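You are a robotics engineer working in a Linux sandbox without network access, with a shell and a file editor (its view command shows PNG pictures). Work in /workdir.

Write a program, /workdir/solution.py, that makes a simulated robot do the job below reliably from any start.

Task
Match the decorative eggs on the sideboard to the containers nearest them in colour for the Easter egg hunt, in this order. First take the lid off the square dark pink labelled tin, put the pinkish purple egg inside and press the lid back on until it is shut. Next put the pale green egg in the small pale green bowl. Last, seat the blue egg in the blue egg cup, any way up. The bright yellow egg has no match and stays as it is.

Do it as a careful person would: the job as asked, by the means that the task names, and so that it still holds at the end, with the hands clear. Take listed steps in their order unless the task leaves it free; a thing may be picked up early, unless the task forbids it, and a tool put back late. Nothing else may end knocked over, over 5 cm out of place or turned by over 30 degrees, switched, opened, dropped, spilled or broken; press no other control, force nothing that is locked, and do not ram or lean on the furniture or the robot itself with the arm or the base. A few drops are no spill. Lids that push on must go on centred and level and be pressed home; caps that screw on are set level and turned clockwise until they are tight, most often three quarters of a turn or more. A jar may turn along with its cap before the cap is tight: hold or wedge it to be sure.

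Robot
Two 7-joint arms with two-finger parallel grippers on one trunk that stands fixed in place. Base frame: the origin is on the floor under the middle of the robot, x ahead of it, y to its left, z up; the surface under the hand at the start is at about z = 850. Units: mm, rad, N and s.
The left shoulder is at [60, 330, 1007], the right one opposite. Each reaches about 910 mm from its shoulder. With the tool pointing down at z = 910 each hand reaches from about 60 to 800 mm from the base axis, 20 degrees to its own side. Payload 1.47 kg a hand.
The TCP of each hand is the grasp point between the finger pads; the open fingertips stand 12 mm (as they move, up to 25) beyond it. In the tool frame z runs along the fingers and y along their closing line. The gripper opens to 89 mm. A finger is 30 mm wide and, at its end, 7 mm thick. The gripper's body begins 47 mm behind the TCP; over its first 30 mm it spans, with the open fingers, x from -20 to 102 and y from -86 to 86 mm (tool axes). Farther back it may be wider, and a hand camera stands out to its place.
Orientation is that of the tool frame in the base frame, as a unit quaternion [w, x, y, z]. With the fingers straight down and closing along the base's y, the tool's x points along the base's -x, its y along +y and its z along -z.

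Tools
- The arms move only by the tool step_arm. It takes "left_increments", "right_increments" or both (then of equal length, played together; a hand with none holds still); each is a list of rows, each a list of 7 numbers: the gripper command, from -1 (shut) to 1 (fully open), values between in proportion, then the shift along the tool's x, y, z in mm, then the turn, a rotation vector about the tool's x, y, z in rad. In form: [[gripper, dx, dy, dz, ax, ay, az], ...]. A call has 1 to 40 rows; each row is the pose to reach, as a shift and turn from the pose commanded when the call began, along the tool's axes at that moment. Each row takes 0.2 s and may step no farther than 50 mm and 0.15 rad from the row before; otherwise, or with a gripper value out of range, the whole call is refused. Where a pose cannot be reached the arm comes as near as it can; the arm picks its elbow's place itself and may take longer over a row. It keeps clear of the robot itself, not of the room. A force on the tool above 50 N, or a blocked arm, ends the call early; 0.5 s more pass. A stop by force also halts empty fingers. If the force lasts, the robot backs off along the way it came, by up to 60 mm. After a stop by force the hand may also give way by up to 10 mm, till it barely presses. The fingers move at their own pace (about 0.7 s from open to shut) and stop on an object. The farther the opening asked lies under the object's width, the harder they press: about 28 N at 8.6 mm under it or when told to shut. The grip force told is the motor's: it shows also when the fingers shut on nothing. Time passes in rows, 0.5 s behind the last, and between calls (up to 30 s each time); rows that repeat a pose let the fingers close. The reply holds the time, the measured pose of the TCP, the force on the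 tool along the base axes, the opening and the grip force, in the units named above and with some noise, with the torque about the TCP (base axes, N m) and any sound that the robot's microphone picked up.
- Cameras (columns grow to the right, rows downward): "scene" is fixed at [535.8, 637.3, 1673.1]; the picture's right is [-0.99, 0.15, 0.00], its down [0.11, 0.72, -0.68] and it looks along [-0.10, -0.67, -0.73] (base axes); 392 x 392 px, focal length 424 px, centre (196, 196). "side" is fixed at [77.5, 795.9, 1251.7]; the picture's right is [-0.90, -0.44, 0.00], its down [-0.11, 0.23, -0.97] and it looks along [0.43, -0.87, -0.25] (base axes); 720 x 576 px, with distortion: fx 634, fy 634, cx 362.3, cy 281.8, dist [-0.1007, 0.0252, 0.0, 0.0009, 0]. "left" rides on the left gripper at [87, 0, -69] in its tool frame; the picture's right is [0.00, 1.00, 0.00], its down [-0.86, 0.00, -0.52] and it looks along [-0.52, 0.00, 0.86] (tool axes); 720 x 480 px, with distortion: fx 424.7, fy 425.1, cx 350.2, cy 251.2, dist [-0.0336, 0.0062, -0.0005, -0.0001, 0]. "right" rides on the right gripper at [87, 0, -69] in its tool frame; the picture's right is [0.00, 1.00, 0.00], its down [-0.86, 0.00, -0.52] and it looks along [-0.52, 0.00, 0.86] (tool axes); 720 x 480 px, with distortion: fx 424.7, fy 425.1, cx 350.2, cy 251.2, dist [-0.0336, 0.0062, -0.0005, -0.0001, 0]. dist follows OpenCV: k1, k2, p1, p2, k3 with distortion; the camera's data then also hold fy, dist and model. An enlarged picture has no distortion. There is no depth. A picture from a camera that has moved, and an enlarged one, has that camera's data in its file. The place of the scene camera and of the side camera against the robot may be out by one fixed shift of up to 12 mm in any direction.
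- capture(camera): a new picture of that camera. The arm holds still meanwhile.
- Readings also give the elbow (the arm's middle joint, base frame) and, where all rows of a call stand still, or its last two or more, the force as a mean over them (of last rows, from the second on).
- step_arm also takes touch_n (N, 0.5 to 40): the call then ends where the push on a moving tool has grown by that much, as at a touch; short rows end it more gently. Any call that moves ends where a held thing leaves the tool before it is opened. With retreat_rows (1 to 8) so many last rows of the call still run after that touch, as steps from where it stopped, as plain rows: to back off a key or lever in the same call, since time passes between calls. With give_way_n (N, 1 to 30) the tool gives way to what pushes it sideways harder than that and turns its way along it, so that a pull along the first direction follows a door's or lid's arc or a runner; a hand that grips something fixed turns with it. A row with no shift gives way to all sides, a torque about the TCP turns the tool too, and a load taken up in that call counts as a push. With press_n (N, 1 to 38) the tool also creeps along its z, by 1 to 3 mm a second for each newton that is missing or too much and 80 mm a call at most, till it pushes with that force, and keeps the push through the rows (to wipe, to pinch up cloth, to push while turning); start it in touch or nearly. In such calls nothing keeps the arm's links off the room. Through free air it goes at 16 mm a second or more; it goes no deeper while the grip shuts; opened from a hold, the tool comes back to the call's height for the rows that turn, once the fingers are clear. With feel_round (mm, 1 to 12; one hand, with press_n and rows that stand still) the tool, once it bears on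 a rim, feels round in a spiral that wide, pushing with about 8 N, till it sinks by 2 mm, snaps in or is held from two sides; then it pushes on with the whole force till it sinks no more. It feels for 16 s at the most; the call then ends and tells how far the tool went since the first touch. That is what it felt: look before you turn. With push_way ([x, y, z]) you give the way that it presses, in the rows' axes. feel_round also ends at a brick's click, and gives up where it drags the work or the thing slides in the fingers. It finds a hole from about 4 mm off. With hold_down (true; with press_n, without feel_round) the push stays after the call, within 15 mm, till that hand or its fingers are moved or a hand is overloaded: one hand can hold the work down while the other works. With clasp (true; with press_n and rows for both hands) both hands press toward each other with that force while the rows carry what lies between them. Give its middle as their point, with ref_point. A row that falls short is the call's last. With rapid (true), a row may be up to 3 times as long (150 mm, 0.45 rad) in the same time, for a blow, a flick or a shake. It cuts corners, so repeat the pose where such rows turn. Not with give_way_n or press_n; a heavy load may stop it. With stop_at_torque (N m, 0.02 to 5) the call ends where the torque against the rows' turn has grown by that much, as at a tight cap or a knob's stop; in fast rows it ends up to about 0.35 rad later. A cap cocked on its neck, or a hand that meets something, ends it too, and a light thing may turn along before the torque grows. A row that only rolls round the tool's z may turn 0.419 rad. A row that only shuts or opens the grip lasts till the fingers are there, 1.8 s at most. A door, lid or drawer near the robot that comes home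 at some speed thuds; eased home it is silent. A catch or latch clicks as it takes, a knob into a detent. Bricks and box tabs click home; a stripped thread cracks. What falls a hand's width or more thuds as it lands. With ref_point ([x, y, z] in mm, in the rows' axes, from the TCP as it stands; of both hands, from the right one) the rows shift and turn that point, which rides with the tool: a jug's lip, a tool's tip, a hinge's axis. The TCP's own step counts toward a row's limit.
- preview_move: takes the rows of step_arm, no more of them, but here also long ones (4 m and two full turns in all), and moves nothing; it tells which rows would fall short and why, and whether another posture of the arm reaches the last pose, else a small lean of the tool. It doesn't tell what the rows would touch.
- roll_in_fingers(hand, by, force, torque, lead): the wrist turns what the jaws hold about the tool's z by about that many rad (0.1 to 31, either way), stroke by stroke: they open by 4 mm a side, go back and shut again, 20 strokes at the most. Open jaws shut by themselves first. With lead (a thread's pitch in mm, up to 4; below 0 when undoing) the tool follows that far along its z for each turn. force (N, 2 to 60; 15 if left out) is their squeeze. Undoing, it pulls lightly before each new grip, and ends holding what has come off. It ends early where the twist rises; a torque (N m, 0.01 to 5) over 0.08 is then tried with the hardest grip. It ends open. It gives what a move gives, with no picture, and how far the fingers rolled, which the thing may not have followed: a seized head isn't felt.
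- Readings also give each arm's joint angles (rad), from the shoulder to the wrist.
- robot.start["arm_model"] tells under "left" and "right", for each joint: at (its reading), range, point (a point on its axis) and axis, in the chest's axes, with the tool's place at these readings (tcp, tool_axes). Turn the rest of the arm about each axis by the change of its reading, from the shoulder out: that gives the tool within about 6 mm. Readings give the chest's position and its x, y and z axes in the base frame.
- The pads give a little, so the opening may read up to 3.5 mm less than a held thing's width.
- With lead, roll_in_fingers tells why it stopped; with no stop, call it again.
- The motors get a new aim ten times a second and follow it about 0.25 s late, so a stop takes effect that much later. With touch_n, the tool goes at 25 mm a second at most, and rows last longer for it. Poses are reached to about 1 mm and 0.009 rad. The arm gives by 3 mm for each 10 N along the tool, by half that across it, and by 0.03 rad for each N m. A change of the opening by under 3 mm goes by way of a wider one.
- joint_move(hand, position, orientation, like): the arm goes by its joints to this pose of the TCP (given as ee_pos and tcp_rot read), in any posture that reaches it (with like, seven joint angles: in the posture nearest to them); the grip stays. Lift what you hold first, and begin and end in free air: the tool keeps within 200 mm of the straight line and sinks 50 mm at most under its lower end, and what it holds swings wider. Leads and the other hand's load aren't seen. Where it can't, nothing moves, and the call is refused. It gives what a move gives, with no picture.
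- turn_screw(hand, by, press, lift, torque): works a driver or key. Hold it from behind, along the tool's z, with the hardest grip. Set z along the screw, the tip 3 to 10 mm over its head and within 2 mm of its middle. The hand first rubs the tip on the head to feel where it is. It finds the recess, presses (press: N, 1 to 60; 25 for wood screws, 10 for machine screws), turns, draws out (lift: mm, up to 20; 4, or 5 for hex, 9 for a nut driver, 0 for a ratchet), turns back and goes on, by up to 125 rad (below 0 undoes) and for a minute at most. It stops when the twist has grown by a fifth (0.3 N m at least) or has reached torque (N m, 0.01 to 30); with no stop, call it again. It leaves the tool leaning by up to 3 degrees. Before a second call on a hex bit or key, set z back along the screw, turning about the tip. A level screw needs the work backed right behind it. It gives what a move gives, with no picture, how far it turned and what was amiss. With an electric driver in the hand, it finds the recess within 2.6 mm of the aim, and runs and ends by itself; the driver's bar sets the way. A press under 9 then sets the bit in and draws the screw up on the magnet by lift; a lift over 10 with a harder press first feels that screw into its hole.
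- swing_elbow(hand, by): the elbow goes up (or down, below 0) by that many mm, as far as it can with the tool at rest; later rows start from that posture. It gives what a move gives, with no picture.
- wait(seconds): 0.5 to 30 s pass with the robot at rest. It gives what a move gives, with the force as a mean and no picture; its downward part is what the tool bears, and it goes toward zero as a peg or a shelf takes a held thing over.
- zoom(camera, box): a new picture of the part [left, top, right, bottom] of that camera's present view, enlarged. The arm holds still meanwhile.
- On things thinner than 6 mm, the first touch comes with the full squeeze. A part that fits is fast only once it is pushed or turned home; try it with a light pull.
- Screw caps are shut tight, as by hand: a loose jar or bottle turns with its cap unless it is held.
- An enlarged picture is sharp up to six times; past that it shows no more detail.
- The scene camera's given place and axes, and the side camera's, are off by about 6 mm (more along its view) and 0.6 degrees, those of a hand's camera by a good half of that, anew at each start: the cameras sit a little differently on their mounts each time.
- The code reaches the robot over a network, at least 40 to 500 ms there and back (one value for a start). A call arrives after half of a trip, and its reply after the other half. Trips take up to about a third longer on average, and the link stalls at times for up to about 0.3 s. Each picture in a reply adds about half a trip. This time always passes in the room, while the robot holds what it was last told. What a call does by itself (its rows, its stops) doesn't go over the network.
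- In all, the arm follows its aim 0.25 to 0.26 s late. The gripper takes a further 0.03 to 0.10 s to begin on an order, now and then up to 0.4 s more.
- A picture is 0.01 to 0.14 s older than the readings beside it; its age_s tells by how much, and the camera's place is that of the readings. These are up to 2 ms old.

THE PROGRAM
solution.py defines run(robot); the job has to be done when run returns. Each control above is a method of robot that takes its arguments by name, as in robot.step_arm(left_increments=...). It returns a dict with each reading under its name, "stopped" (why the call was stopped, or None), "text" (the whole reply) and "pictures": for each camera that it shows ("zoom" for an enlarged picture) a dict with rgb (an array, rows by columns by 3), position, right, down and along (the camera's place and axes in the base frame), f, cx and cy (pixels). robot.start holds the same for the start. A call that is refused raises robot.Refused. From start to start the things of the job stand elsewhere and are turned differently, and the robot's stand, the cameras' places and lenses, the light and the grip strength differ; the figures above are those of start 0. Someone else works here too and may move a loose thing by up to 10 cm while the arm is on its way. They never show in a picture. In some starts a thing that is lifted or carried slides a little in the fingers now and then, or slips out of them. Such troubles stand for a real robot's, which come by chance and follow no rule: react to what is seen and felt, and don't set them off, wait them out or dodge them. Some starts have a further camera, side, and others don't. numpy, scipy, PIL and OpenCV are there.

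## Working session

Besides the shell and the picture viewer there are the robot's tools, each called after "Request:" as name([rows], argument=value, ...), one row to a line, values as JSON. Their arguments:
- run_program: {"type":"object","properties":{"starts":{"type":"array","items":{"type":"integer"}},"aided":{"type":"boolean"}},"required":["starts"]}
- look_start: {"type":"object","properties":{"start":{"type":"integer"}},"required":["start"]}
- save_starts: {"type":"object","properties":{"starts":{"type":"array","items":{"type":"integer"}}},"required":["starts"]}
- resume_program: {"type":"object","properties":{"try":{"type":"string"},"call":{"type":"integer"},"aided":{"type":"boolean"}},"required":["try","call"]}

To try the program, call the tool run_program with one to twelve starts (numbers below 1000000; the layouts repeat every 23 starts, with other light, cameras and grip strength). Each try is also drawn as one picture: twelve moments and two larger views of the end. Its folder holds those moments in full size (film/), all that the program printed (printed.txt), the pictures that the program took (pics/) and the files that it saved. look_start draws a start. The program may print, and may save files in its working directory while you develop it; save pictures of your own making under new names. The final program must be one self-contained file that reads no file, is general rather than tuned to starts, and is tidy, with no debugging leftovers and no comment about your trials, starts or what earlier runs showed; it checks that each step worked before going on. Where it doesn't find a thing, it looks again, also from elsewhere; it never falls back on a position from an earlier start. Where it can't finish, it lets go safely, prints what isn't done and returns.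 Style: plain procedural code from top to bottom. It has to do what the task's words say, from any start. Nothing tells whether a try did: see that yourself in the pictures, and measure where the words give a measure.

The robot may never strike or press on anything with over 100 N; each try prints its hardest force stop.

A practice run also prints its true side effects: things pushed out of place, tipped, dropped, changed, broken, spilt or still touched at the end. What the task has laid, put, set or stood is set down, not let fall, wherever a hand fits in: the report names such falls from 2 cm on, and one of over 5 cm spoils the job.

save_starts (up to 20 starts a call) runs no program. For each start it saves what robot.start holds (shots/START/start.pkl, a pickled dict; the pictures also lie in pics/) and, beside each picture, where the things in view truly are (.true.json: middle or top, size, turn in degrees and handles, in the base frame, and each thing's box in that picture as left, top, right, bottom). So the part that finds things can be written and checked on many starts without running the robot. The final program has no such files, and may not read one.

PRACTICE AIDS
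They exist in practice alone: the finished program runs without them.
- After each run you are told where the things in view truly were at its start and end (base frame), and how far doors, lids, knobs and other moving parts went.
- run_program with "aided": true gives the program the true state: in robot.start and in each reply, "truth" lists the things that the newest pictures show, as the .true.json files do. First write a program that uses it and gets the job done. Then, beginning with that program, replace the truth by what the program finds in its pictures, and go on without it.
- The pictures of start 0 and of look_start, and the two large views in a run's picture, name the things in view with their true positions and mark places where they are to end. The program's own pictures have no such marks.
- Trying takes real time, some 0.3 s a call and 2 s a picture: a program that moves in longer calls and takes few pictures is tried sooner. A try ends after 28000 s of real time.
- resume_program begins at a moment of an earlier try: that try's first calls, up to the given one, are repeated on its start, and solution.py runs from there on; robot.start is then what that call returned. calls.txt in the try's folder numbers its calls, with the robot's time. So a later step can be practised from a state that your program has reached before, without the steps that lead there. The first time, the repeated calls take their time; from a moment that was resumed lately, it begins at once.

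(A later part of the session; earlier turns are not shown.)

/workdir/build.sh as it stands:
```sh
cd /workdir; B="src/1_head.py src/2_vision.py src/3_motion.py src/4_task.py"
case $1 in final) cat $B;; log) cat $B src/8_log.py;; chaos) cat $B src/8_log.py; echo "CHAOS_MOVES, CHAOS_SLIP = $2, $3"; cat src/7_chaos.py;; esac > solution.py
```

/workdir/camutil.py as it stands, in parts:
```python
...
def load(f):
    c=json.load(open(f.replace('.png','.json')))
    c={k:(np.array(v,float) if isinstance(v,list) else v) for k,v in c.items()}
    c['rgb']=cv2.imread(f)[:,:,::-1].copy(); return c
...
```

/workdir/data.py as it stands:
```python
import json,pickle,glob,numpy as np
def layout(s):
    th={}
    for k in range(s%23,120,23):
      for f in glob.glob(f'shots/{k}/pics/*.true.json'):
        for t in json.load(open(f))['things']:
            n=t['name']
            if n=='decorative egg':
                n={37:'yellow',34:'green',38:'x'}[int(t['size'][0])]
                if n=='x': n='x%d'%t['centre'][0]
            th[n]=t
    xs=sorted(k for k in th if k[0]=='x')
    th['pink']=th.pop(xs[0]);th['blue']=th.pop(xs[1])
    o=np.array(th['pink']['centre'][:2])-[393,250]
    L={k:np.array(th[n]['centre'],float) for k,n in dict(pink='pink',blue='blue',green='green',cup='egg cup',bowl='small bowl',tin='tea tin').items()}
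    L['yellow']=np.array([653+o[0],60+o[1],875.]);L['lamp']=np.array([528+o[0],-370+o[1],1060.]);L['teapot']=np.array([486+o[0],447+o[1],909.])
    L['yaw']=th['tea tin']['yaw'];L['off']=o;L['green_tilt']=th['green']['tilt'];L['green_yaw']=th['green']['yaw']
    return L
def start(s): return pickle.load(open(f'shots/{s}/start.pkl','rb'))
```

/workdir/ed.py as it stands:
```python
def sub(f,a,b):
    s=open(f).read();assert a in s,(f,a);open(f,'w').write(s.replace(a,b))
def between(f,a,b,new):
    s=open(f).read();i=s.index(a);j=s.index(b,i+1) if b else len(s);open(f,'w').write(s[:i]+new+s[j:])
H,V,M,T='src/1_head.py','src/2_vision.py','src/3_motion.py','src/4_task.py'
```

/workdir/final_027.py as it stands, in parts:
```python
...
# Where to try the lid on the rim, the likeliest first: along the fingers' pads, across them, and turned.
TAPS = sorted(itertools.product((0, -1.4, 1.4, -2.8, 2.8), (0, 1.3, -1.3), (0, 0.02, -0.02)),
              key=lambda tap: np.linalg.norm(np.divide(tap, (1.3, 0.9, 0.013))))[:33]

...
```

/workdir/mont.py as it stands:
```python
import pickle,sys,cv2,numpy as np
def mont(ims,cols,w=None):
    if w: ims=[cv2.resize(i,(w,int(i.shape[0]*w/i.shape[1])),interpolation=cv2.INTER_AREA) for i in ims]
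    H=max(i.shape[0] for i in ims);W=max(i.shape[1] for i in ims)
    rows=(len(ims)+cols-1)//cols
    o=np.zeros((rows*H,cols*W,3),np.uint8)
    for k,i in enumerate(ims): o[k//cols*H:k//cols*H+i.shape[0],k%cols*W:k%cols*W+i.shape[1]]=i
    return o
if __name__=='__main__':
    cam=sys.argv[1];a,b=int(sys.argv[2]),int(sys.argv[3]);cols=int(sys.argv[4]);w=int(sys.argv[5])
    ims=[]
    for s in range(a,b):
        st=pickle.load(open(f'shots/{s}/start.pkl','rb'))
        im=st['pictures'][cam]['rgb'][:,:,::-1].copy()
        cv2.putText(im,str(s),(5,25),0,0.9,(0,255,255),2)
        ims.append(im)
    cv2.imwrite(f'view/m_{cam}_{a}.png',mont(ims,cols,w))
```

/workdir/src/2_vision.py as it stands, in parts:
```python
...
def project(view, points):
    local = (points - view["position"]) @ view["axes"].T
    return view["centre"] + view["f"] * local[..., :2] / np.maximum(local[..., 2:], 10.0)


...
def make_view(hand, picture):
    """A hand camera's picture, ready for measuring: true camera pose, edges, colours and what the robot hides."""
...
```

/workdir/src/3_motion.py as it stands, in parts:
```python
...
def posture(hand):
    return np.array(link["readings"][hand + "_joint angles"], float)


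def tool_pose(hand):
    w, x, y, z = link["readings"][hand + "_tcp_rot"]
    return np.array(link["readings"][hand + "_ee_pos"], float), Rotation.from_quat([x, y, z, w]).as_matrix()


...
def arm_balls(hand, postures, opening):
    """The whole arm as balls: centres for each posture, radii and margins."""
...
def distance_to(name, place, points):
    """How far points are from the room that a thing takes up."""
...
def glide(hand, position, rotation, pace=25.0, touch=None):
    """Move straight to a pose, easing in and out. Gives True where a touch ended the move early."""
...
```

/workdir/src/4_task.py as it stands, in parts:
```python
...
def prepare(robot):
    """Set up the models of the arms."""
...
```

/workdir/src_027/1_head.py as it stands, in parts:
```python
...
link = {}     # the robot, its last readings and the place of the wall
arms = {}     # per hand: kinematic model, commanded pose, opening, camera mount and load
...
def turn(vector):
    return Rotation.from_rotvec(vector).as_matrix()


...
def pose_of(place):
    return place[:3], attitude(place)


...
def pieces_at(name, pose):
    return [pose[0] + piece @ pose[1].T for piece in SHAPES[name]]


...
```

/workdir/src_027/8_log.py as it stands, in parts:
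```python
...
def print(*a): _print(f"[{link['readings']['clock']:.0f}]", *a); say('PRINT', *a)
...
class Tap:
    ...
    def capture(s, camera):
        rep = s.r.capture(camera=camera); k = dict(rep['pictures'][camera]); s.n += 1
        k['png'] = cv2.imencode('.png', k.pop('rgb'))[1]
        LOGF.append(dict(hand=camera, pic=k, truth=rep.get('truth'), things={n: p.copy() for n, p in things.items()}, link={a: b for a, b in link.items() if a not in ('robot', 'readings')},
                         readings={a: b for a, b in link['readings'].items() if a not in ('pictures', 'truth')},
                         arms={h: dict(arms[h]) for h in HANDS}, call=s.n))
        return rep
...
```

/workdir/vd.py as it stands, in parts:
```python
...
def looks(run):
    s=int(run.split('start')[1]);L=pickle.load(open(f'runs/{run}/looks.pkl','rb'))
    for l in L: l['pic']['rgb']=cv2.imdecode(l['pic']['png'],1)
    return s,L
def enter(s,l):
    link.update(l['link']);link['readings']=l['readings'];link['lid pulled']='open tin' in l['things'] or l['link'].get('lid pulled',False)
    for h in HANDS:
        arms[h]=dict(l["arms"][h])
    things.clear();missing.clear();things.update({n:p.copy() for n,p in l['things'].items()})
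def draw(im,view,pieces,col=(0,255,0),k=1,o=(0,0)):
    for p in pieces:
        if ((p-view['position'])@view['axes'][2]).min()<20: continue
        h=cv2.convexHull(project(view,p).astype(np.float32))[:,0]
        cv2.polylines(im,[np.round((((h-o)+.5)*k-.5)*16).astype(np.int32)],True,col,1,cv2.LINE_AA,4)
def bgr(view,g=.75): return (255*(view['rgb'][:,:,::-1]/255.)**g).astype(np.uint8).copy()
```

```bash
cd /workdir && cat > solution.py <<'E'
def run(robot):
    r = robot.capture(camera="scene")
    for src in (robot.start, r):
        for t in src.get("truth") or []:
            if "cup" in str(t.get("name", "")):
                print({k: t[k] for k in t if k in ("name", "middle", "turned", "turn")})
    print({k: v for k, v in robot.start.items() if k.endswith(("ee_pos", "tcp_rot", "elbow")) or k == "clock"})
E
```

```text
(no output)
```

Request:
resume_program(try="030_start83222", call=23, aided=true)

```text
start 83222: the program ran to its end; ended at 45 s after 1 calls; force stops 0; side effects: tea tin/cap is still touched; picture: runs/032_start83222/film.png
truly, at the start (base frame, mm): tea tin middle [461.0, -202.0, 906.0], turned -143.0 degrees; decorative egg middle [443.0, 200.0, 868.0], turned 180.0 degrees; decorative egg middle [640.0, -67.0, 872.0], turned -36.0 degrees; small bowl middle [646.0, 139.0, 873.0], turned 49.0 degrees; decorative egg middle [513.0, 100.0, 868.0], turned 180.0 degrees; egg cup middle [397.0, 118.0, 881.0], turned 30.0 degrees; lid middle [461.0, -202.0, 957.0], turned -143.0 degrees; table lamp switch middle [494.0, -420.0, 942.0], slid to -0.0 (shut 0.0, open 2.0)
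truly, at the end (base frame, mm): tea tin middle [460.0, -203.0, 906.0], turned -143.0 degrees; decorative egg middle [443.0, 200.0, 868.0], turned 180.0 degrees; decorative egg middle [640.0, -67.0, 872.0], turned -36.0 degrees; small bowl middle [646.0, 139.0, 873.0], turned 49.0 degrees; decorative egg middle [513.0, 100.0, 868.0], turned 180.0 degrees; egg cup middle [397.0, 118.0, 881.0], turned 30.0 degrees; lid middle [460.0, -202.0, 986.0], turned -143.0 degrees; table lamp switch middle [494.0, -420.0, 942.0], slid to -0.0 (shut 0.0, open 2.0); table lamp middle [578.0, -420.0, 1060.0], turned -90.0 degrees; top right sideboard drawer middle [505.0, -10.0, 669.0], slid to 0.0 (shut 0.0, open 338.0); decorative egg middle [703.0, 10.0, 875.0], turned 180.0 degrees; table lamp cord middle [730.0, -532.0, 872.0]
truly, parts that move: table lamp switch slides from 0 (shut) to 2 (open) mm: -0 at the start, -0 to -0 on the way, -0 at the end; top right sideboard drawer slides from 0 (shut) to 338 (open) mm: 0 at the start, 0 to 0 on the way, 0 at the end
{'name': 'egg cup'}
{'name': 'egg cup'}
{'clock': 44.4, 'left_ee_pos': [416.2, -144.8, 939.2], 'left_tcp_rot': [0.412, 0.395, 0.795, -0.205], 'left_elbow': [111.1, 220.7, 1277.7], 'right_ee_pos': [460.0, -201.8, 996.2], 'right_tcp_rot': [0.04, 0.892, -0.443, 0.078], 'right_elbow': [51.9, -343.7, 1303.5]}
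```

Request:
resume_program(try="030_start83222", call=28, aided=true)

```text
start 83222: the program ran to its end; ended at 52 s after 1 calls; force stops 0; side effects: tea tin/cap is still touched; picture: runs/033_start83222/film.png
truly, at the start (base frame, mm): tea tin middle [461.0, -202.0, 906.0], turned -143.0 degrees; decorative egg middle [443.0, 200.0, 868.0], turned 180.0 degrees; decorative egg middle [640.0, -67.0, 872.0], turned -36.0 degrees; small bowl middle [646.0, 139.0, 873.0], turned 49.0 degrees; decorative egg middle [513.0, 100.0, 868.0], turned 180.0 degrees; egg cup middle [397.0, 118.0, 881.0], turned 30.0 degrees; lid middle [461.0, -202.0, 957.0], turned -143.0 degrees; table lamp switch middle [494.0, -420.0, 942.0], slid to -0.0 (shut 0.0, open 2.0)
truly, at the end (base frame, mm): tea tin middle [460.0, -203.0, 906.0], turned -143.0 degrees; decorative egg middle [443.0, 200.0, 868.0], turned 180.0 degrees; decorative egg middle [640.0, -67.0, 872.0], turned -36.0 degrees; small bowl middle [646.0, 139.0, 873.0], turned 49.0 degrees; decorative egg middle [513.0, 100.0, 868.0], turned 180.0 degrees; egg cup middle [419.0, 63.0, 881.0], turned 36.0 degrees; lid middle [460.0, -202.0, 986.0], turned -143.0 degrees; table lamp switch middle [494.0, -420.0, 942.0], slid to -0.0 (shut 0.0, open 2.0); table lamp middle [578.0, -420.0, 1060.0], turned -90.0 degrees; decorative egg middle [703.0, 10.0, 875.0], turned 180.0 degrees; top right sideboard drawer middle [505.0, -10.0, 669.0], slid to 0.0 (shut 0.0, open 338.0); table lamp cord middle [730.0, -532.0, 872.0]
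truly, parts that move: table lamp switch slides from 0 (shut) to 2 (open) mm: -0 at the start, -0 to -0 on the way, -0 at the end; top right sideboard drawer slides from 0 (shut) to 338 (open) mm: 0 at the start, 0 to 0 on the way, 0 at the end
{'name': 'egg cup'}
{'name': 'egg cup'}
{'clock': 51.3, 'left_ee_pos': [230.2, 229.9, 1270.0], 'left_tcp_rot': [0.002, 0.0, 1.0, 0.0], 'left_elbow': [-8.9, 448.7, 1267.7], 'right_ee_pos': [459.9, -201.7, 996.3], 'right_tcp_rot': [0.04, 0.892, -0.443, 0.078], 'right_elbow': [51.9, -344.7, 1303.5]}
```

Request:
resume_program(try="030_start83222", call=33, aided=true)

```text
start 83222: the program ran to its end; ended at 58 s after 1 calls; force stops 0; side effects: tea tin/cap is still touched; picture: runs/034_start83222/film.png
truly, at the start (base frame, mm): tea tin middle [461.0, -202.0, 906.0], turned -143.0 degrees; decorative egg middle [443.0, 200.0, 868.0], turned 180.0 degrees; decorative egg middle [640.0, -67.0, 872.0], turned -36.0 degrees; small bowl middle [646.0, 139.0, 873.0], turned 49.0 degrees; decorative egg middle [513.0, 100.0, 868.0], turned 180.0 degrees; egg cup middle [397.0, 118.0, 881.0], turned 30.0 degrees; lid middle [461.0, -202.0, 957.0], turned -143.0 degrees; table lamp switch middle [494.0, -420.0, 942.0], slid to -0.0 (shut 0.0, open 2.0)
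truly, at the end (base frame, mm): tea tin middle [460.0, -203.0, 906.0], turned -143.0 degrees; decorative egg middle [443.0, 200.0, 868.0], turned 180.0 degrees; decorative egg middle [640.0, -67.0, 872.0], turned -36.0 degrees; small bowl middle [646.0, 139.0, 873.0], turned 49.0 degrees; decorative egg middle [513.0, 100.0, 868.0], turned 180.0 degrees; egg cup middle [419.0, 63.0, 881.0], turned 36.0 degrees; lid middle [422.0, -21.0, 909.0], turned -120.0 degrees; top right sideboard drawer middle [505.0, -10.0, 669.0], slid to 0.0 (shut 0.0, open 338.0); decorative egg middle [703.0, 10.0, 875.0], turned 180.0 degrees; table lamp switch middle [494.0, -420.0, 942.0], slid to -0.0 (shut 0.0, open 2.0); table lamp middle [578.0, -420.0, 1060.0], turned -90.0 degrees; teapot lid middle [536.0, 397.0, 979.0], turned -120.0 degrees; teapot middle [538.0, 400.0, 909.0], turned -120.0 degrees
truly, parts that move: table lamp switch slides from 0 (shut) to 2 (open) mm: -0 at the start, -0 to -0 on the way, -0 at the end; top right sideboard drawer slides from 0 (shut) to 338 (open) mm: 0 at the start, 0 to 0 on the way, 0 at the end
{'name': 'egg cup'}
{'name': 'egg cup'}
{'clock': 57.9, 'left_ee_pos': [230.3, 229.9, 1270.0], 'left_tcp_rot': [0.0, 0.0, 1.0, 0.001], 'left_elbow': [-13.8, 450.5, 1269.3], 'right_ee_pos': [421.6, -20.8, 919.0], 'right_tcp_rot': [0.022, 0.962, -0.258, 0.083], 'right_elbow': [110.5, -288.1, 1297.2]}
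```

Request:
resume_program(try="030_start83222", call=25, aided=true)

```text
start 83222: the program ran to its end; ended at 47 s after 1 calls; force stops 0; side effects: tea tin/cap is still touched; picture: runs/035_start83222/film.png
truly, at the start (base frame, mm): tea tin middle [461.0, -202.0, 906.0], turned -143.0 degrees; decorative egg middle [443.0, 200.0, 868.0], turned 180.0 degrees; decorative egg middle [640.0, -67.0, 872.0], turned -36.0 degrees; small bowl middle [646.0, 139.0, 873.0], turned 49.0 degrees; decorative egg middle [513.0, 100.0, 868.0], turned 180.0 degrees; egg cup middle [397.0, 118.0, 881.0], turned 30.0 degrees; lid middle [461.0, -202.0, 957.0], turned -143.0 degrees; table lamp switch middle [494.0, -420.0, 942.0], slid to -0.0 (shut 0.0, open 2.0)
truly, at the end (base frame, mm): tea tin middle [460.0, -203.0, 906.0], turned -143.0 degrees; decorative egg middle [443.0, 200.0, 868.0], turned 180.0 degrees; decorative egg middle [640.0, -67.0, 872.0], turned -36.0 degrees; small bowl middle [646.0, 139.0, 873.0], turned 49.0 degrees; decorative egg middle [513.0, 100.0, 868.0], turned 180.0 degrees; egg cup middle [419.0, 63.0, 881.0], turned 36.0 degrees; lid middle [460.0, -202.0, 986.0], turned -143.0 degrees; table lamp switch middle [494.0, -420.0, 942.0], slid to -0.0 (shut 0.0, open 2.0); table lamp middle [578.0, -420.0, 1060.0], turned -90.0 degrees; top right sideboard drawer middle [505.0, -10.0, 669.0], slid to 0.0 (shut 0.0, open 338.0); decorative egg middle [703.0, 10.0, 875.0], turned 180.0 degrees; teapot lid middle [536.0, 397.0, 979.0], turned -120.0 degrees; teapot middle [538.0, 400.0, 909.0], turned -120.0 degrees; table lamp cord middle [730.0, -532.0, 872.0]
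truly, parts that move: table lamp switch slides from 0 (shut) to 2 (open) mm: -0 at the start, -0 to -0 on the way, -0 at the end; top right sideboard drawer slides from 0 (shut) to 338 (open) mm: 0 at the start, 0 to 0 on the way, 0 at the end
{'name': 'egg cup'}
{'name': 'egg cup'}
{'clock': 47.2, 'left_ee_pos': [348.6, 73.6, 963.1], 'left_tcp_rot': [0.236, 0.227, 0.94, -0.094], 'left_elbow': [21.1, 461.7, 1267.7], 'right_ee_pos': [459.8, -201.5, 996.2], 'right_tcp_rot': [0.04, 0.892, -0.443, 0.078], 'right_elbow': [51.9, -343.7, 1303.5]}
```

Request:
resume_program(try="030_start83222", call=26, aided=true)

```text
start 83222: the program ran to its end; ended at 49 s after 1 calls; force stops 0; side effects: tea tin/cap is still touched; picture: runs/036_start83222/film.png
truly, at the start (base frame, mm): tea tin middle [461.0, -202.0, 906.0], turned -143.0 degrees; decorative egg middle [443.0, 200.0, 868.0], turned 180.0 degrees; decorative egg middle [640.0, -67.0, 872.0], turned -36.0 degrees; small bowl middle [646.0, 139.0, 873.0], turned 49.0 degrees; decorative egg middle [513.0, 100.0, 868.0], turned 180.0 degrees; egg cup middle [397.0, 118.0, 881.0], turned 30.0 degrees; lid middle [461.0, -202.0, 957.0], turned -143.0 degrees; table lamp switch middle [494.0, -420.0, 942.0], slid to -0.0 (shut 0.0, open 2.0)
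truly, at the end (base frame, mm): tea tin middle [460.0, -203.0, 906.0], turned -143.0 degrees; decorative egg middle [443.0, 200.0, 868.0], turned 180.0 degrees; decorative egg middle [640.0, -67.0, 872.0], turned -36.0 degrees; small bowl middle [646.0, 139.0, 873.0], turned 49.0 degrees; decorative egg middle [513.0, 100.0, 868.0], turned 180.0 degrees; egg cup middle [419.0, 63.0, 881.0], turned 36.0 degrees; lid middle [460.0, -202.0, 986.0], turned -143.0 degrees; table lamp switch middle [494.0, -420.0, 942.0], slid to -0.0 (shut 0.0, open 2.0); table lamp middle [578.0, -420.0, 1060.0], turned -90.0 degrees; teapot lid middle [536.0, 397.0, 979.0], turned -120.0 degrees; decorative egg middle [703.0, 10.0, 875.0], turned 180.0 degrees; teapot middle [538.0, 400.0, 909.0], turned -120.0 degrees; top right sideboard drawer middle [505.0, -10.0, 669.0], slid to 0.0 (shut 0.0, open 338.0); table lamp cord middle [730.0, -532.0, 872.0]
truly, parts that move: table lamp switch slides from 0 (shut) to 2 (open) mm: -0 at the start, -0 to -0 on the way, -0 at the end; top right sideboard drawer slides from 0 (shut) to 338 (open) mm: 0 at the start, 0 to 0 on the way, 0 at the end
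{'name': 'egg cup'}
{'name': 'egg cup'}
{'clock': 48.6, 'left_ee_pos': [384.2, 126.0, 1069.8], 'left_tcp_rot': [0.188, 0.098, 0.977, -0.028], 'left_elbow': [12.1, 459.7, 1266.7], 'right_ee_pos': [459.8, -201.7, 996.3], 'right_tcp_rot': [0.04, 0.892, -0.443, 0.078], 'right_elbow': [51.9, -344.7, 1303.5]}
```

```bash
cd /workdir && cat src/1_head.py src/2_vision.py src/3_motion.py src/4_task.py > solution.py && cat >> solution.py <<'E'


def run(robot):
    prepare(robot)
    x, y, z, w = 0.227, 0.94, -0.094, 0.236
    goal = np.array([348.6, 73.6, 963.1]), Rotation.from_quat([x, y, z, w]).as_matrix()
    start = tool_pose("left")
    rv = Rotation.from_matrix(start[1].T @ goal[1]).as_rotvec()
    def show():
        r = robot.capture(camera="scene")
        cup = [t for t in r["truth"] if t["name"] == "egg cup"]
        c, rad, _ = arm_balls("left", posture("left")[None], 89)
        gap = (distance_to("cup", np.array([397, 118, 850, 0, 0.]), c[0]) - rad).min()
        print(tool_pose("left")[0], "gap", round(gap), "F", link["readings"]["left_contact_force"], [v for t in cup for k, v in t.items() if k.startswith("mid")])
    show()
    for s in np.linspace(0.1, 1, 10):
        glide("left", start[0] + s * (goal[0] - start[0]), start[1] @ turn(s * rv))
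        show()
E
python -c "import pickle; s=pickle.load(open('shots/0/start.pkl','rb')); print('arm_model' in s)"
```

```text
True
```

Request:
resume_program(try="030_start83222", call=24, aided=true)

```text
start 83222: the program ran to its end; ended at 59 s after 21 calls; force stops 0; side effects: tea tin/cap is still touched; picture: runs/037_start83222/film.png
truly, at the start (base frame, mm): tea tin middle [461.0, -202.0, 906.0], turned -143.0 degrees; decorative egg middle [443.0, 200.0, 868.0], turned 180.0 degrees; decorative egg middle [640.0, -67.0, 872.0], turned -36.0 degrees; small bowl middle [646.0, 139.0, 873.0], turned 49.0 degrees; decorative egg middle [513.0, 100.0, 868.0], turned 180.0 degrees; egg cup middle [397.0, 118.0, 881.0], turned 30.0 degrees; lid middle [461.0, -202.0, 957.0], turned -143.0 degrees; table lamp switch middle [494.0, -420.0, 942.0], slid to -0.0 (shut 0.0, open 2.0)
truly, at the end (base frame, mm): tea tin middle [460.0, -203.0, 906.0], turned -143.0 degrees; decorative egg middle [443.0, 200.0, 868.0], turned 180.0 degrees; decorative egg middle [640.0, -67.0, 872.0], turned -36.0 degrees; small bowl middle [646.0, 139.0, 873.0], turned 49.0 degrees; decorative egg middle [513.0, 100.0, 868.0], turned 180.0 degrees; egg cup middle [419.0, 63.0, 881.0], turned 36.0 degrees; lid middle [460.0, -202.0, 986.0], turned -143.0 degrees; table lamp switch middle [494.0, -420.0, 942.0], slid to -0.0 (shut 0.0, open 2.0); table lamp middle [578.0, -420.0, 1060.0], turned -90.0 degrees; top right sideboard drawer middle [505.0, -10.0, 669.0], slid to 0.0 (shut 0.0, open 338.0); decorative egg middle [703.0, 10.0, 875.0], turned 180.0 degrees; teapot lid middle [536.0, 397.0, 979.0], turned -120.0 degrees; teapot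 middle [538.0, 400.0, 909.0], turned -120.0 degrees; table lamp cord middle [730.0, -532.0, 872.0]
truly, parts that move: table lamp switch slides from 0 (shut) to 2 (open) mm: -0 at the start, -0 to -0 on the way, -0 at the end; top right sideboard drawer slides from 0 (shut) to 338 (open) mm: 0 at the start, 0 to 0 on the way, 0 at the end
[389.3 -46.9 959. ] gap 88 F [0.8, 1.1, 0.2] []
[384.3 -35.1 959.1] gap 82 F [0.5, -0.6, -0.1] []
[380.2 -23.1 960. ] gap 76 F [0.3, 0.3, -0.1] []
[375.8 -11.  960.5] gap 66 F [0.1, -0.6, -0.3] []
[371.6   1.8 960. ] gap 54 F [0.4, -0.5, 0.2] []
[368.2  13.7 960.5] gap 44 F [0.4, 0.1, -0.1] []
[363.8  25.7 961.6] gap 37 F [0.2, -0.5, -0.8] []
[359.6  38.3 961.4] gap 31 F [1.1, 0.4, 1.1] []
[355.8  49.4 962.5] gap 30 F [1.0, -0.4, -0.6] []
[351.3  61.8 962.7] gap 30 F [0.7, -0.3, 0.5] []
[347.1  74.  963. ] gap 32 F [0.8, 0.0, 0.5] []
```

```bash
cd /workdir && bash build.sh final; cat vd.py | cut -c1-220; cat t_lid.py | cut -c1-260; grep -E "LOOK" runs/031_start313/log.txt | grep -E "open" | cut -c1-120
```

```text
"""vision dev helpers"""
import pickle,sys,time,os,glob
exec(''.join(open('src/'+f).read() for f in('1_head.py','2_vision.py','3_motion.py','4_task.py')))
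from data import *
from mont import mont
np.set_printoptions(precision=2,suppress=True,linewidth=190)
def truth_things(s):
    L=layout(s);T={}
    for n in('lamp','teapot','bowl','cup'): T[n]=np.array([*L[n][:2],850,0,0.])
    T['shut tin']=np.array([*L['tin'][:2],850,np.radians(L['yaw']),0])
    for n in('pink','blue'): T[n]=np.array([L[n][0],L[n][1]-3.5,868,np.pi/2,np.pi/2])
    T['yellow']=np.array([*L['yellow'][:2],871.5,0,0])
    T['green']=np.array([*L['green'][:2],869,0,0]) if L['green'][2]>870 else np.array([*L['green'][:2],866,np.radians(L['green_yaw']-90),np.pi/2])
    return T,748+L['off'][0]
if os.path.exists('tt.pkl'): TT=pickle.load(open('tt.pkl','rb'))
else: TT=[truth_things(s) for s in range(23)];pickle.dump(TT,open('tt.pkl','wb'))
CA={};MO=pickle.load(open('mo.pkl','rb')) if os.path.exists('mo.pkl') else {}
def setup(s):
    s=s if s<100 else s%23;st=start(s);things.clear();missing.clear();link.clear();link.update({"readings":st,"lid pulled":False})
    for hand in HANDS:
        model={k:np.array(v,float) for k,v in st['arm_model'][hand].items()}
        model['chest']=np.array(st['chest position'],float)
        chain=np.vstack([model['point'][:1],model['point'],model['tcp']])
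        model['sense']=np.sign(((chain[2:]-chain[:-2])*model['axis']).sum(1))
        if (s,hand) not in MO: MO[s,hand]=fit_mount(st['pictures'][hand],88.6)[0]
        arms[hand]={'model':model,'opening':88.6,'command':1.,'load':None,'aim':tool_pose(hand),'mount':MO[s,hand],'cast':colour_cast(st['pictures'][hand]['rgb']),'way out':[]};CA[s,hand]=arms[hand]['cast']
    return st
def looks(run):
    s=int(run.split('start')[1]);L=pickle.load(open(f'runs/{run}/looks.pkl','rb'))
    for l in L: l['pic']['rgb']=cv2.imdecode(l['pic']['png'],1)
    return s,L
def enter(s,l):
    link.update(l['link']);link['readings']=l['readings'];link['lid pulled']='open tin' in l['things'] or l['link'].get('lid pulled',False)
    for h in HANDS:
        arms[h]=dict(l["arms"][h])
    things.clear();missing.clear();things.update({n:p.copy() for n,p in l['things'].items()})
def draw(im,view,pieces,col=(0,255,0),k=1,o=(0,0)):
    for p in pieces:
        if ((p-view['position'])@view['axes'][2]).min()<20: continue
        h=cv2.convexHull(project(view,p).astype(np.float32))[:,0]
        cv2.polylines(im,[np.round((((h-o)+.5)*k-.5)*16).astype(np.int32)],True,col,1,cv2.LINE_AA,4)
def bgr(view,g=.75): return (255*(view['rgb'][:,:,::-1]/255.)**g).astype(np.uint8).copy()
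exec(open('vd.py').read())
for run in sys.argv[1:]:
    s,L=looks(run);print(run)
    for i,l in enumerate(L):
        T={t['name']:t for t in (l['truth'] or [])}
        for n,tn in(('shut tin','tea tin'),('open tin','tea tin'),('lid','lid')):
            if n in l['seen'] and tn in T:
                p=l['after'][n];c=np.array(T[tn]['centre'])
                print(i,l['hand'][0],l['why'],n,'err',p[:2]-c[:2],'yaw %.1f true %.1f'%(np.degrees(wrap(p[3]-np.radians(T[tn]['yaw']),np.pi/2)),T[tn]['yaw']),c)
        if l['arms'][l['hand']]['load']=='lid' and 'lid' in T: print('   held',T['lid'])
  53.2 LOOK 3 l overview bowl0 teap0 cup0 open0 pink0 blue0
  53.2 LOOK 4 r overview cup0 open1 hold [ 0.8 -0.  19. ] d [-2.8 -0.   0. ] [-0. -0.  0.]
  72.5 LOOK 6 l overview bowl0 teap0 cup0 open0 lid0 pink0 blue0
  72.5 LOOK 7 r overview lamp0 cup0 open0 lid0 pink0 blue0 gree0 yell0
  98.2 LOOK 10 r approach open1 blue4 gree4 hold [ 1.  -0.  17.6] d [ 0.1 -0.   0. ] [-0.  0. -0.]
 102.8 LOOK 11 r set_egg_in open1 hold [ 1.  -0.  17.6] d [0. 0. 0.] [ 0. -0.  0.]
 110.6 LOOK 12 r set_egg_in cup1 open2 blue0 gree0
 117.0 LOOK 13 l overview bowl0 teap0 cup0 open0 lid0 blue0
 117.0 LOOK 14 r overview bowl0 lamp0 cup0 open0 lid0 blue0 gree0
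 139.9 LOOK 17 r approach lamp0 open3 hold [ 5.8 -0.  20.4] d [ 0.1 -0.   0. ] [0. 0. 0.]
```

```bash
cd /workdir && cat > x20.py <<'E'
exec(open('vd.py').read())
s,L=looks('031_start313');ims=[]
for i,l in enumerate(L):
    if 'open tin' in l['seen']: print(i,l['hand'][0],l['why'],l['after']['open tin'][:2],round(np.degrees(l['after']['open tin'][3]),1))
for i in (10,17):
    l=L[i];enter(s,l);v=make_view(l['hand'],l['pic']);c=project(v,np.array([475,-214,940.]));o=np.clip(c-[170,170],0,[380,140]).astype(int)
    im=cv2.resize(bgr(v)[o[1]:o[1]+340,o[0]:o[0]+340],None,fx=2,fy=2)
    draw(im,v,pieces_at('open tin',pose_of(l['after']['open tin'])),(0,255,0),2,o)
    draw(im,v,pieces_at('open tin',pose_of(np.array([475,-214,850,np.radians(-5),0]))),(255,255,0),2,o);ims.append(im)
print(arms['right']['mount'])
cv2.imwrite('view_313.png',np.hstack(ims))
E
python x20.py
```

```text
3 l overview [ 475.73 -213.69] -4.7
4 r overview [ 475.81 -212.7 ] -5.2
6 l overview [ 475.81 -212.7 ] -5.2
7 r overview [ 475.81 -212.7 ] -5.2
10 r approach [ 475.49 -213.92] -3.9
11 r set_egg_in [ 474.16 -213.76] -6.9
12 r set_egg_in [ 475.78 -213.94] -4.0
13 l overview [ 475.78 -213.94] -4.0
14 r overview [ 475.78 -213.94] -4.0
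17 r approach [ 475.74 -210.75] -3.8
[ 1.84 -0.46 -0.01  0.    0.   -0.  ]
```

View /workdir/view_313.png

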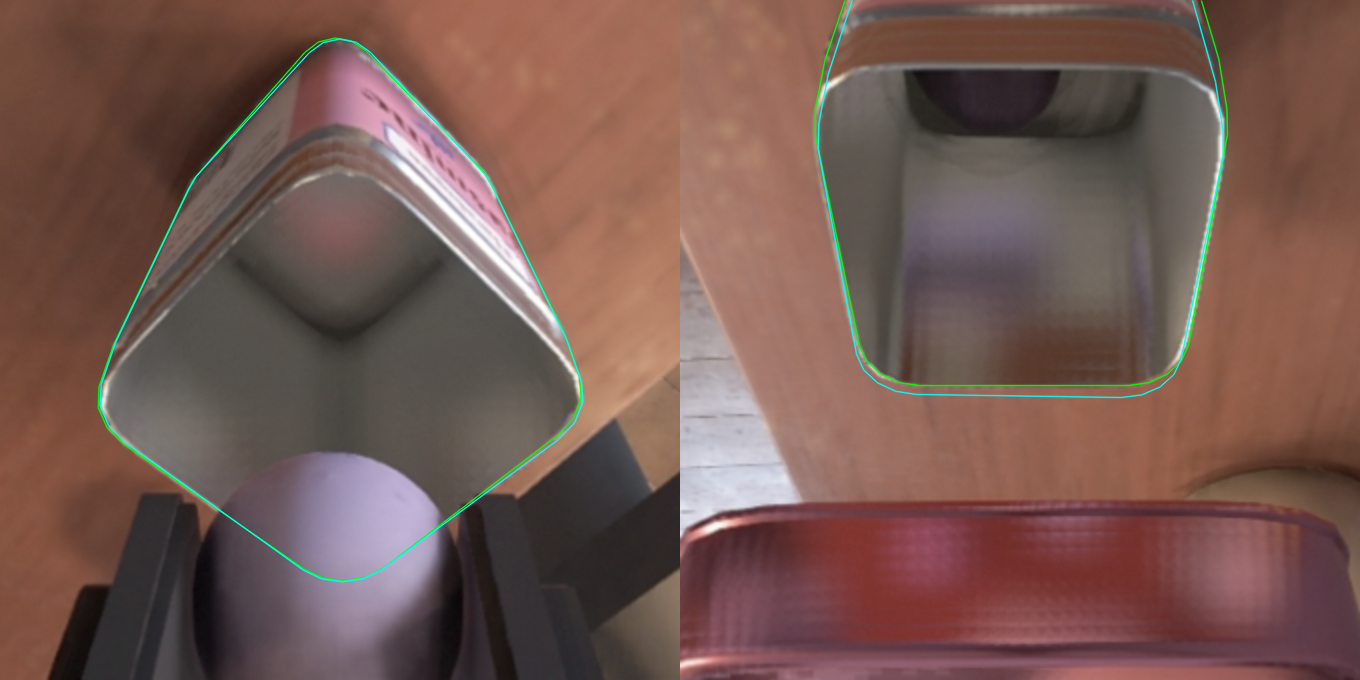

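```bash
cd /workdir && python - <<'E'
from ed import *
sub(H,'''TAPS = sorted(itertools.product((0, -1.4, 1.4, -2.8, 2.8), (0, 1.3, -1.3), (0, 0.02, -0.02)),
              key=lambda tap: np.linalg.norm(np.divide(tap, (1.3, 0.9, 0.013))))[:33]''','''TAPS = sorted(itertools.product((0, -1.4, 1.4, -2.8, 2.8, -4.2, 4.2), (0, 1.3, -1.3), (0, 0.02, -0.02)),
              key=lambda tap: np.linalg.norm(np.divide(tap, (1.3, 0.9, 0.013))))''')
E
bash build.sh final && python -c "import solution; print(len(solution.TAPS))" && diff final_027.py solution.py | grep '^[<>]' | cut -c1-130; awk 'length>120' solution.py; cp solution.py final_038.py
python -c "
import random; random.seed(77); L=list(range(23))+[2]; random.shuffle(L); print([23*random.randrange(100,43000)+l for l in L])"
```

```text
63
< TAPS = sorted(itertools.product((0, -1.4, 1.4, -2.8, 2.8), (0, 1.3, -1.3), (0, 0.02, -0.02)),
<               key=lambda tap: np.linalg.norm(np.divide(tap, (1.3, 0.9, 0.013))))[:33]
> TAPS = sorted(itertools.product((0, -1.4, 1.4, -2.8, 2.8, -4.2, 4.2), (0, 1.3, -1.3), (0, 0.02, -0.02)),
>               key=lambda tap: np.linalg.norm(np.divide(tap, (1.3, 0.9, 0.013))))
< def load_pose(view):
<     (position, rotation), (offset, axes) = view["tool"], arms[view["hand"]]["hold"]
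> def load_pose(view, hand):
>     position, rotation = view["tool"] if hand == view["hand"] else tool_pose(hand)
>     offset, axes = arms[hand]["hold"]
<     """What the robot, its load and the other things hide of a thing."""
>     """What the robot, its loads and the other things hide of a thing."""
<     if arms[view["hand"]]["load"]:
<         pieces += pieces_at(arms[view["hand"]]["load"], load_pose(view))
>     for hand in HANDS:
>         if arms[hand]["load"]:
>             pieces += pieces_at(arms[hand]["load"], load_pose(view, hand))
<     pose, hidden = load_pose(view), view["robot"] * (name == "lid")
>     pose, hidden = load_pose(view, hand), view["robot"] * (name == "lid")
> SURVEYED, END_HEIGHT = 1080.0, 280.0   # beyond the width that is surveyed, the sideboard counts as full up to here
<     gaps = np.minimum(link["wall"] - centres[..., 0], WORK_WIDTH / 2 - abs(centres[..., 1]))
>     ahead, aside, above = link["wall"] - centres[..., 0], abs(centres[..., 1]), centres[..., 2] - TABLE
>     ends = np.linalg.norm(np.maximum([ahead - TABLE_DEPTH, SURVEYED / 2 - aside, above - END_HEIGHT], 0), axis=0)
>     gaps = np.min([ahead, WORK_WIDTH / 2 - aside, ends], axis=0)
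<     for name, gap in around + [("table", centres[..., 2] - TABLE)]:
>     for name, gap in around + [("table", above)]:
<     """Lay a hand's load on a free part of the sideboard near by."""
>     """Lay a hand's load on a part of the sideboard near by that a fresh look shows to be free."""
>     overview()
<     glide(hand, end[0] - 20 * UP, end[1], pace=4, touch=2)
>     if glide(hand, end[0] - 20 * UP, end[1], pace=4, touch=2) and tool_pose(hand)[0][2] > end[0][2] + 20:
>         raise Trouble(f"the {title(name)} came down on something")
<     look(hand)
[277948, 501957, 486878, 179112, 133700, 832825, 394745, 807179, 710221, 311259, 342345, 291238, 110652, 124317, 303947, 846558, 661978, 899631, 814364, 117321, 152796, 321914, 498029, 134581]
```

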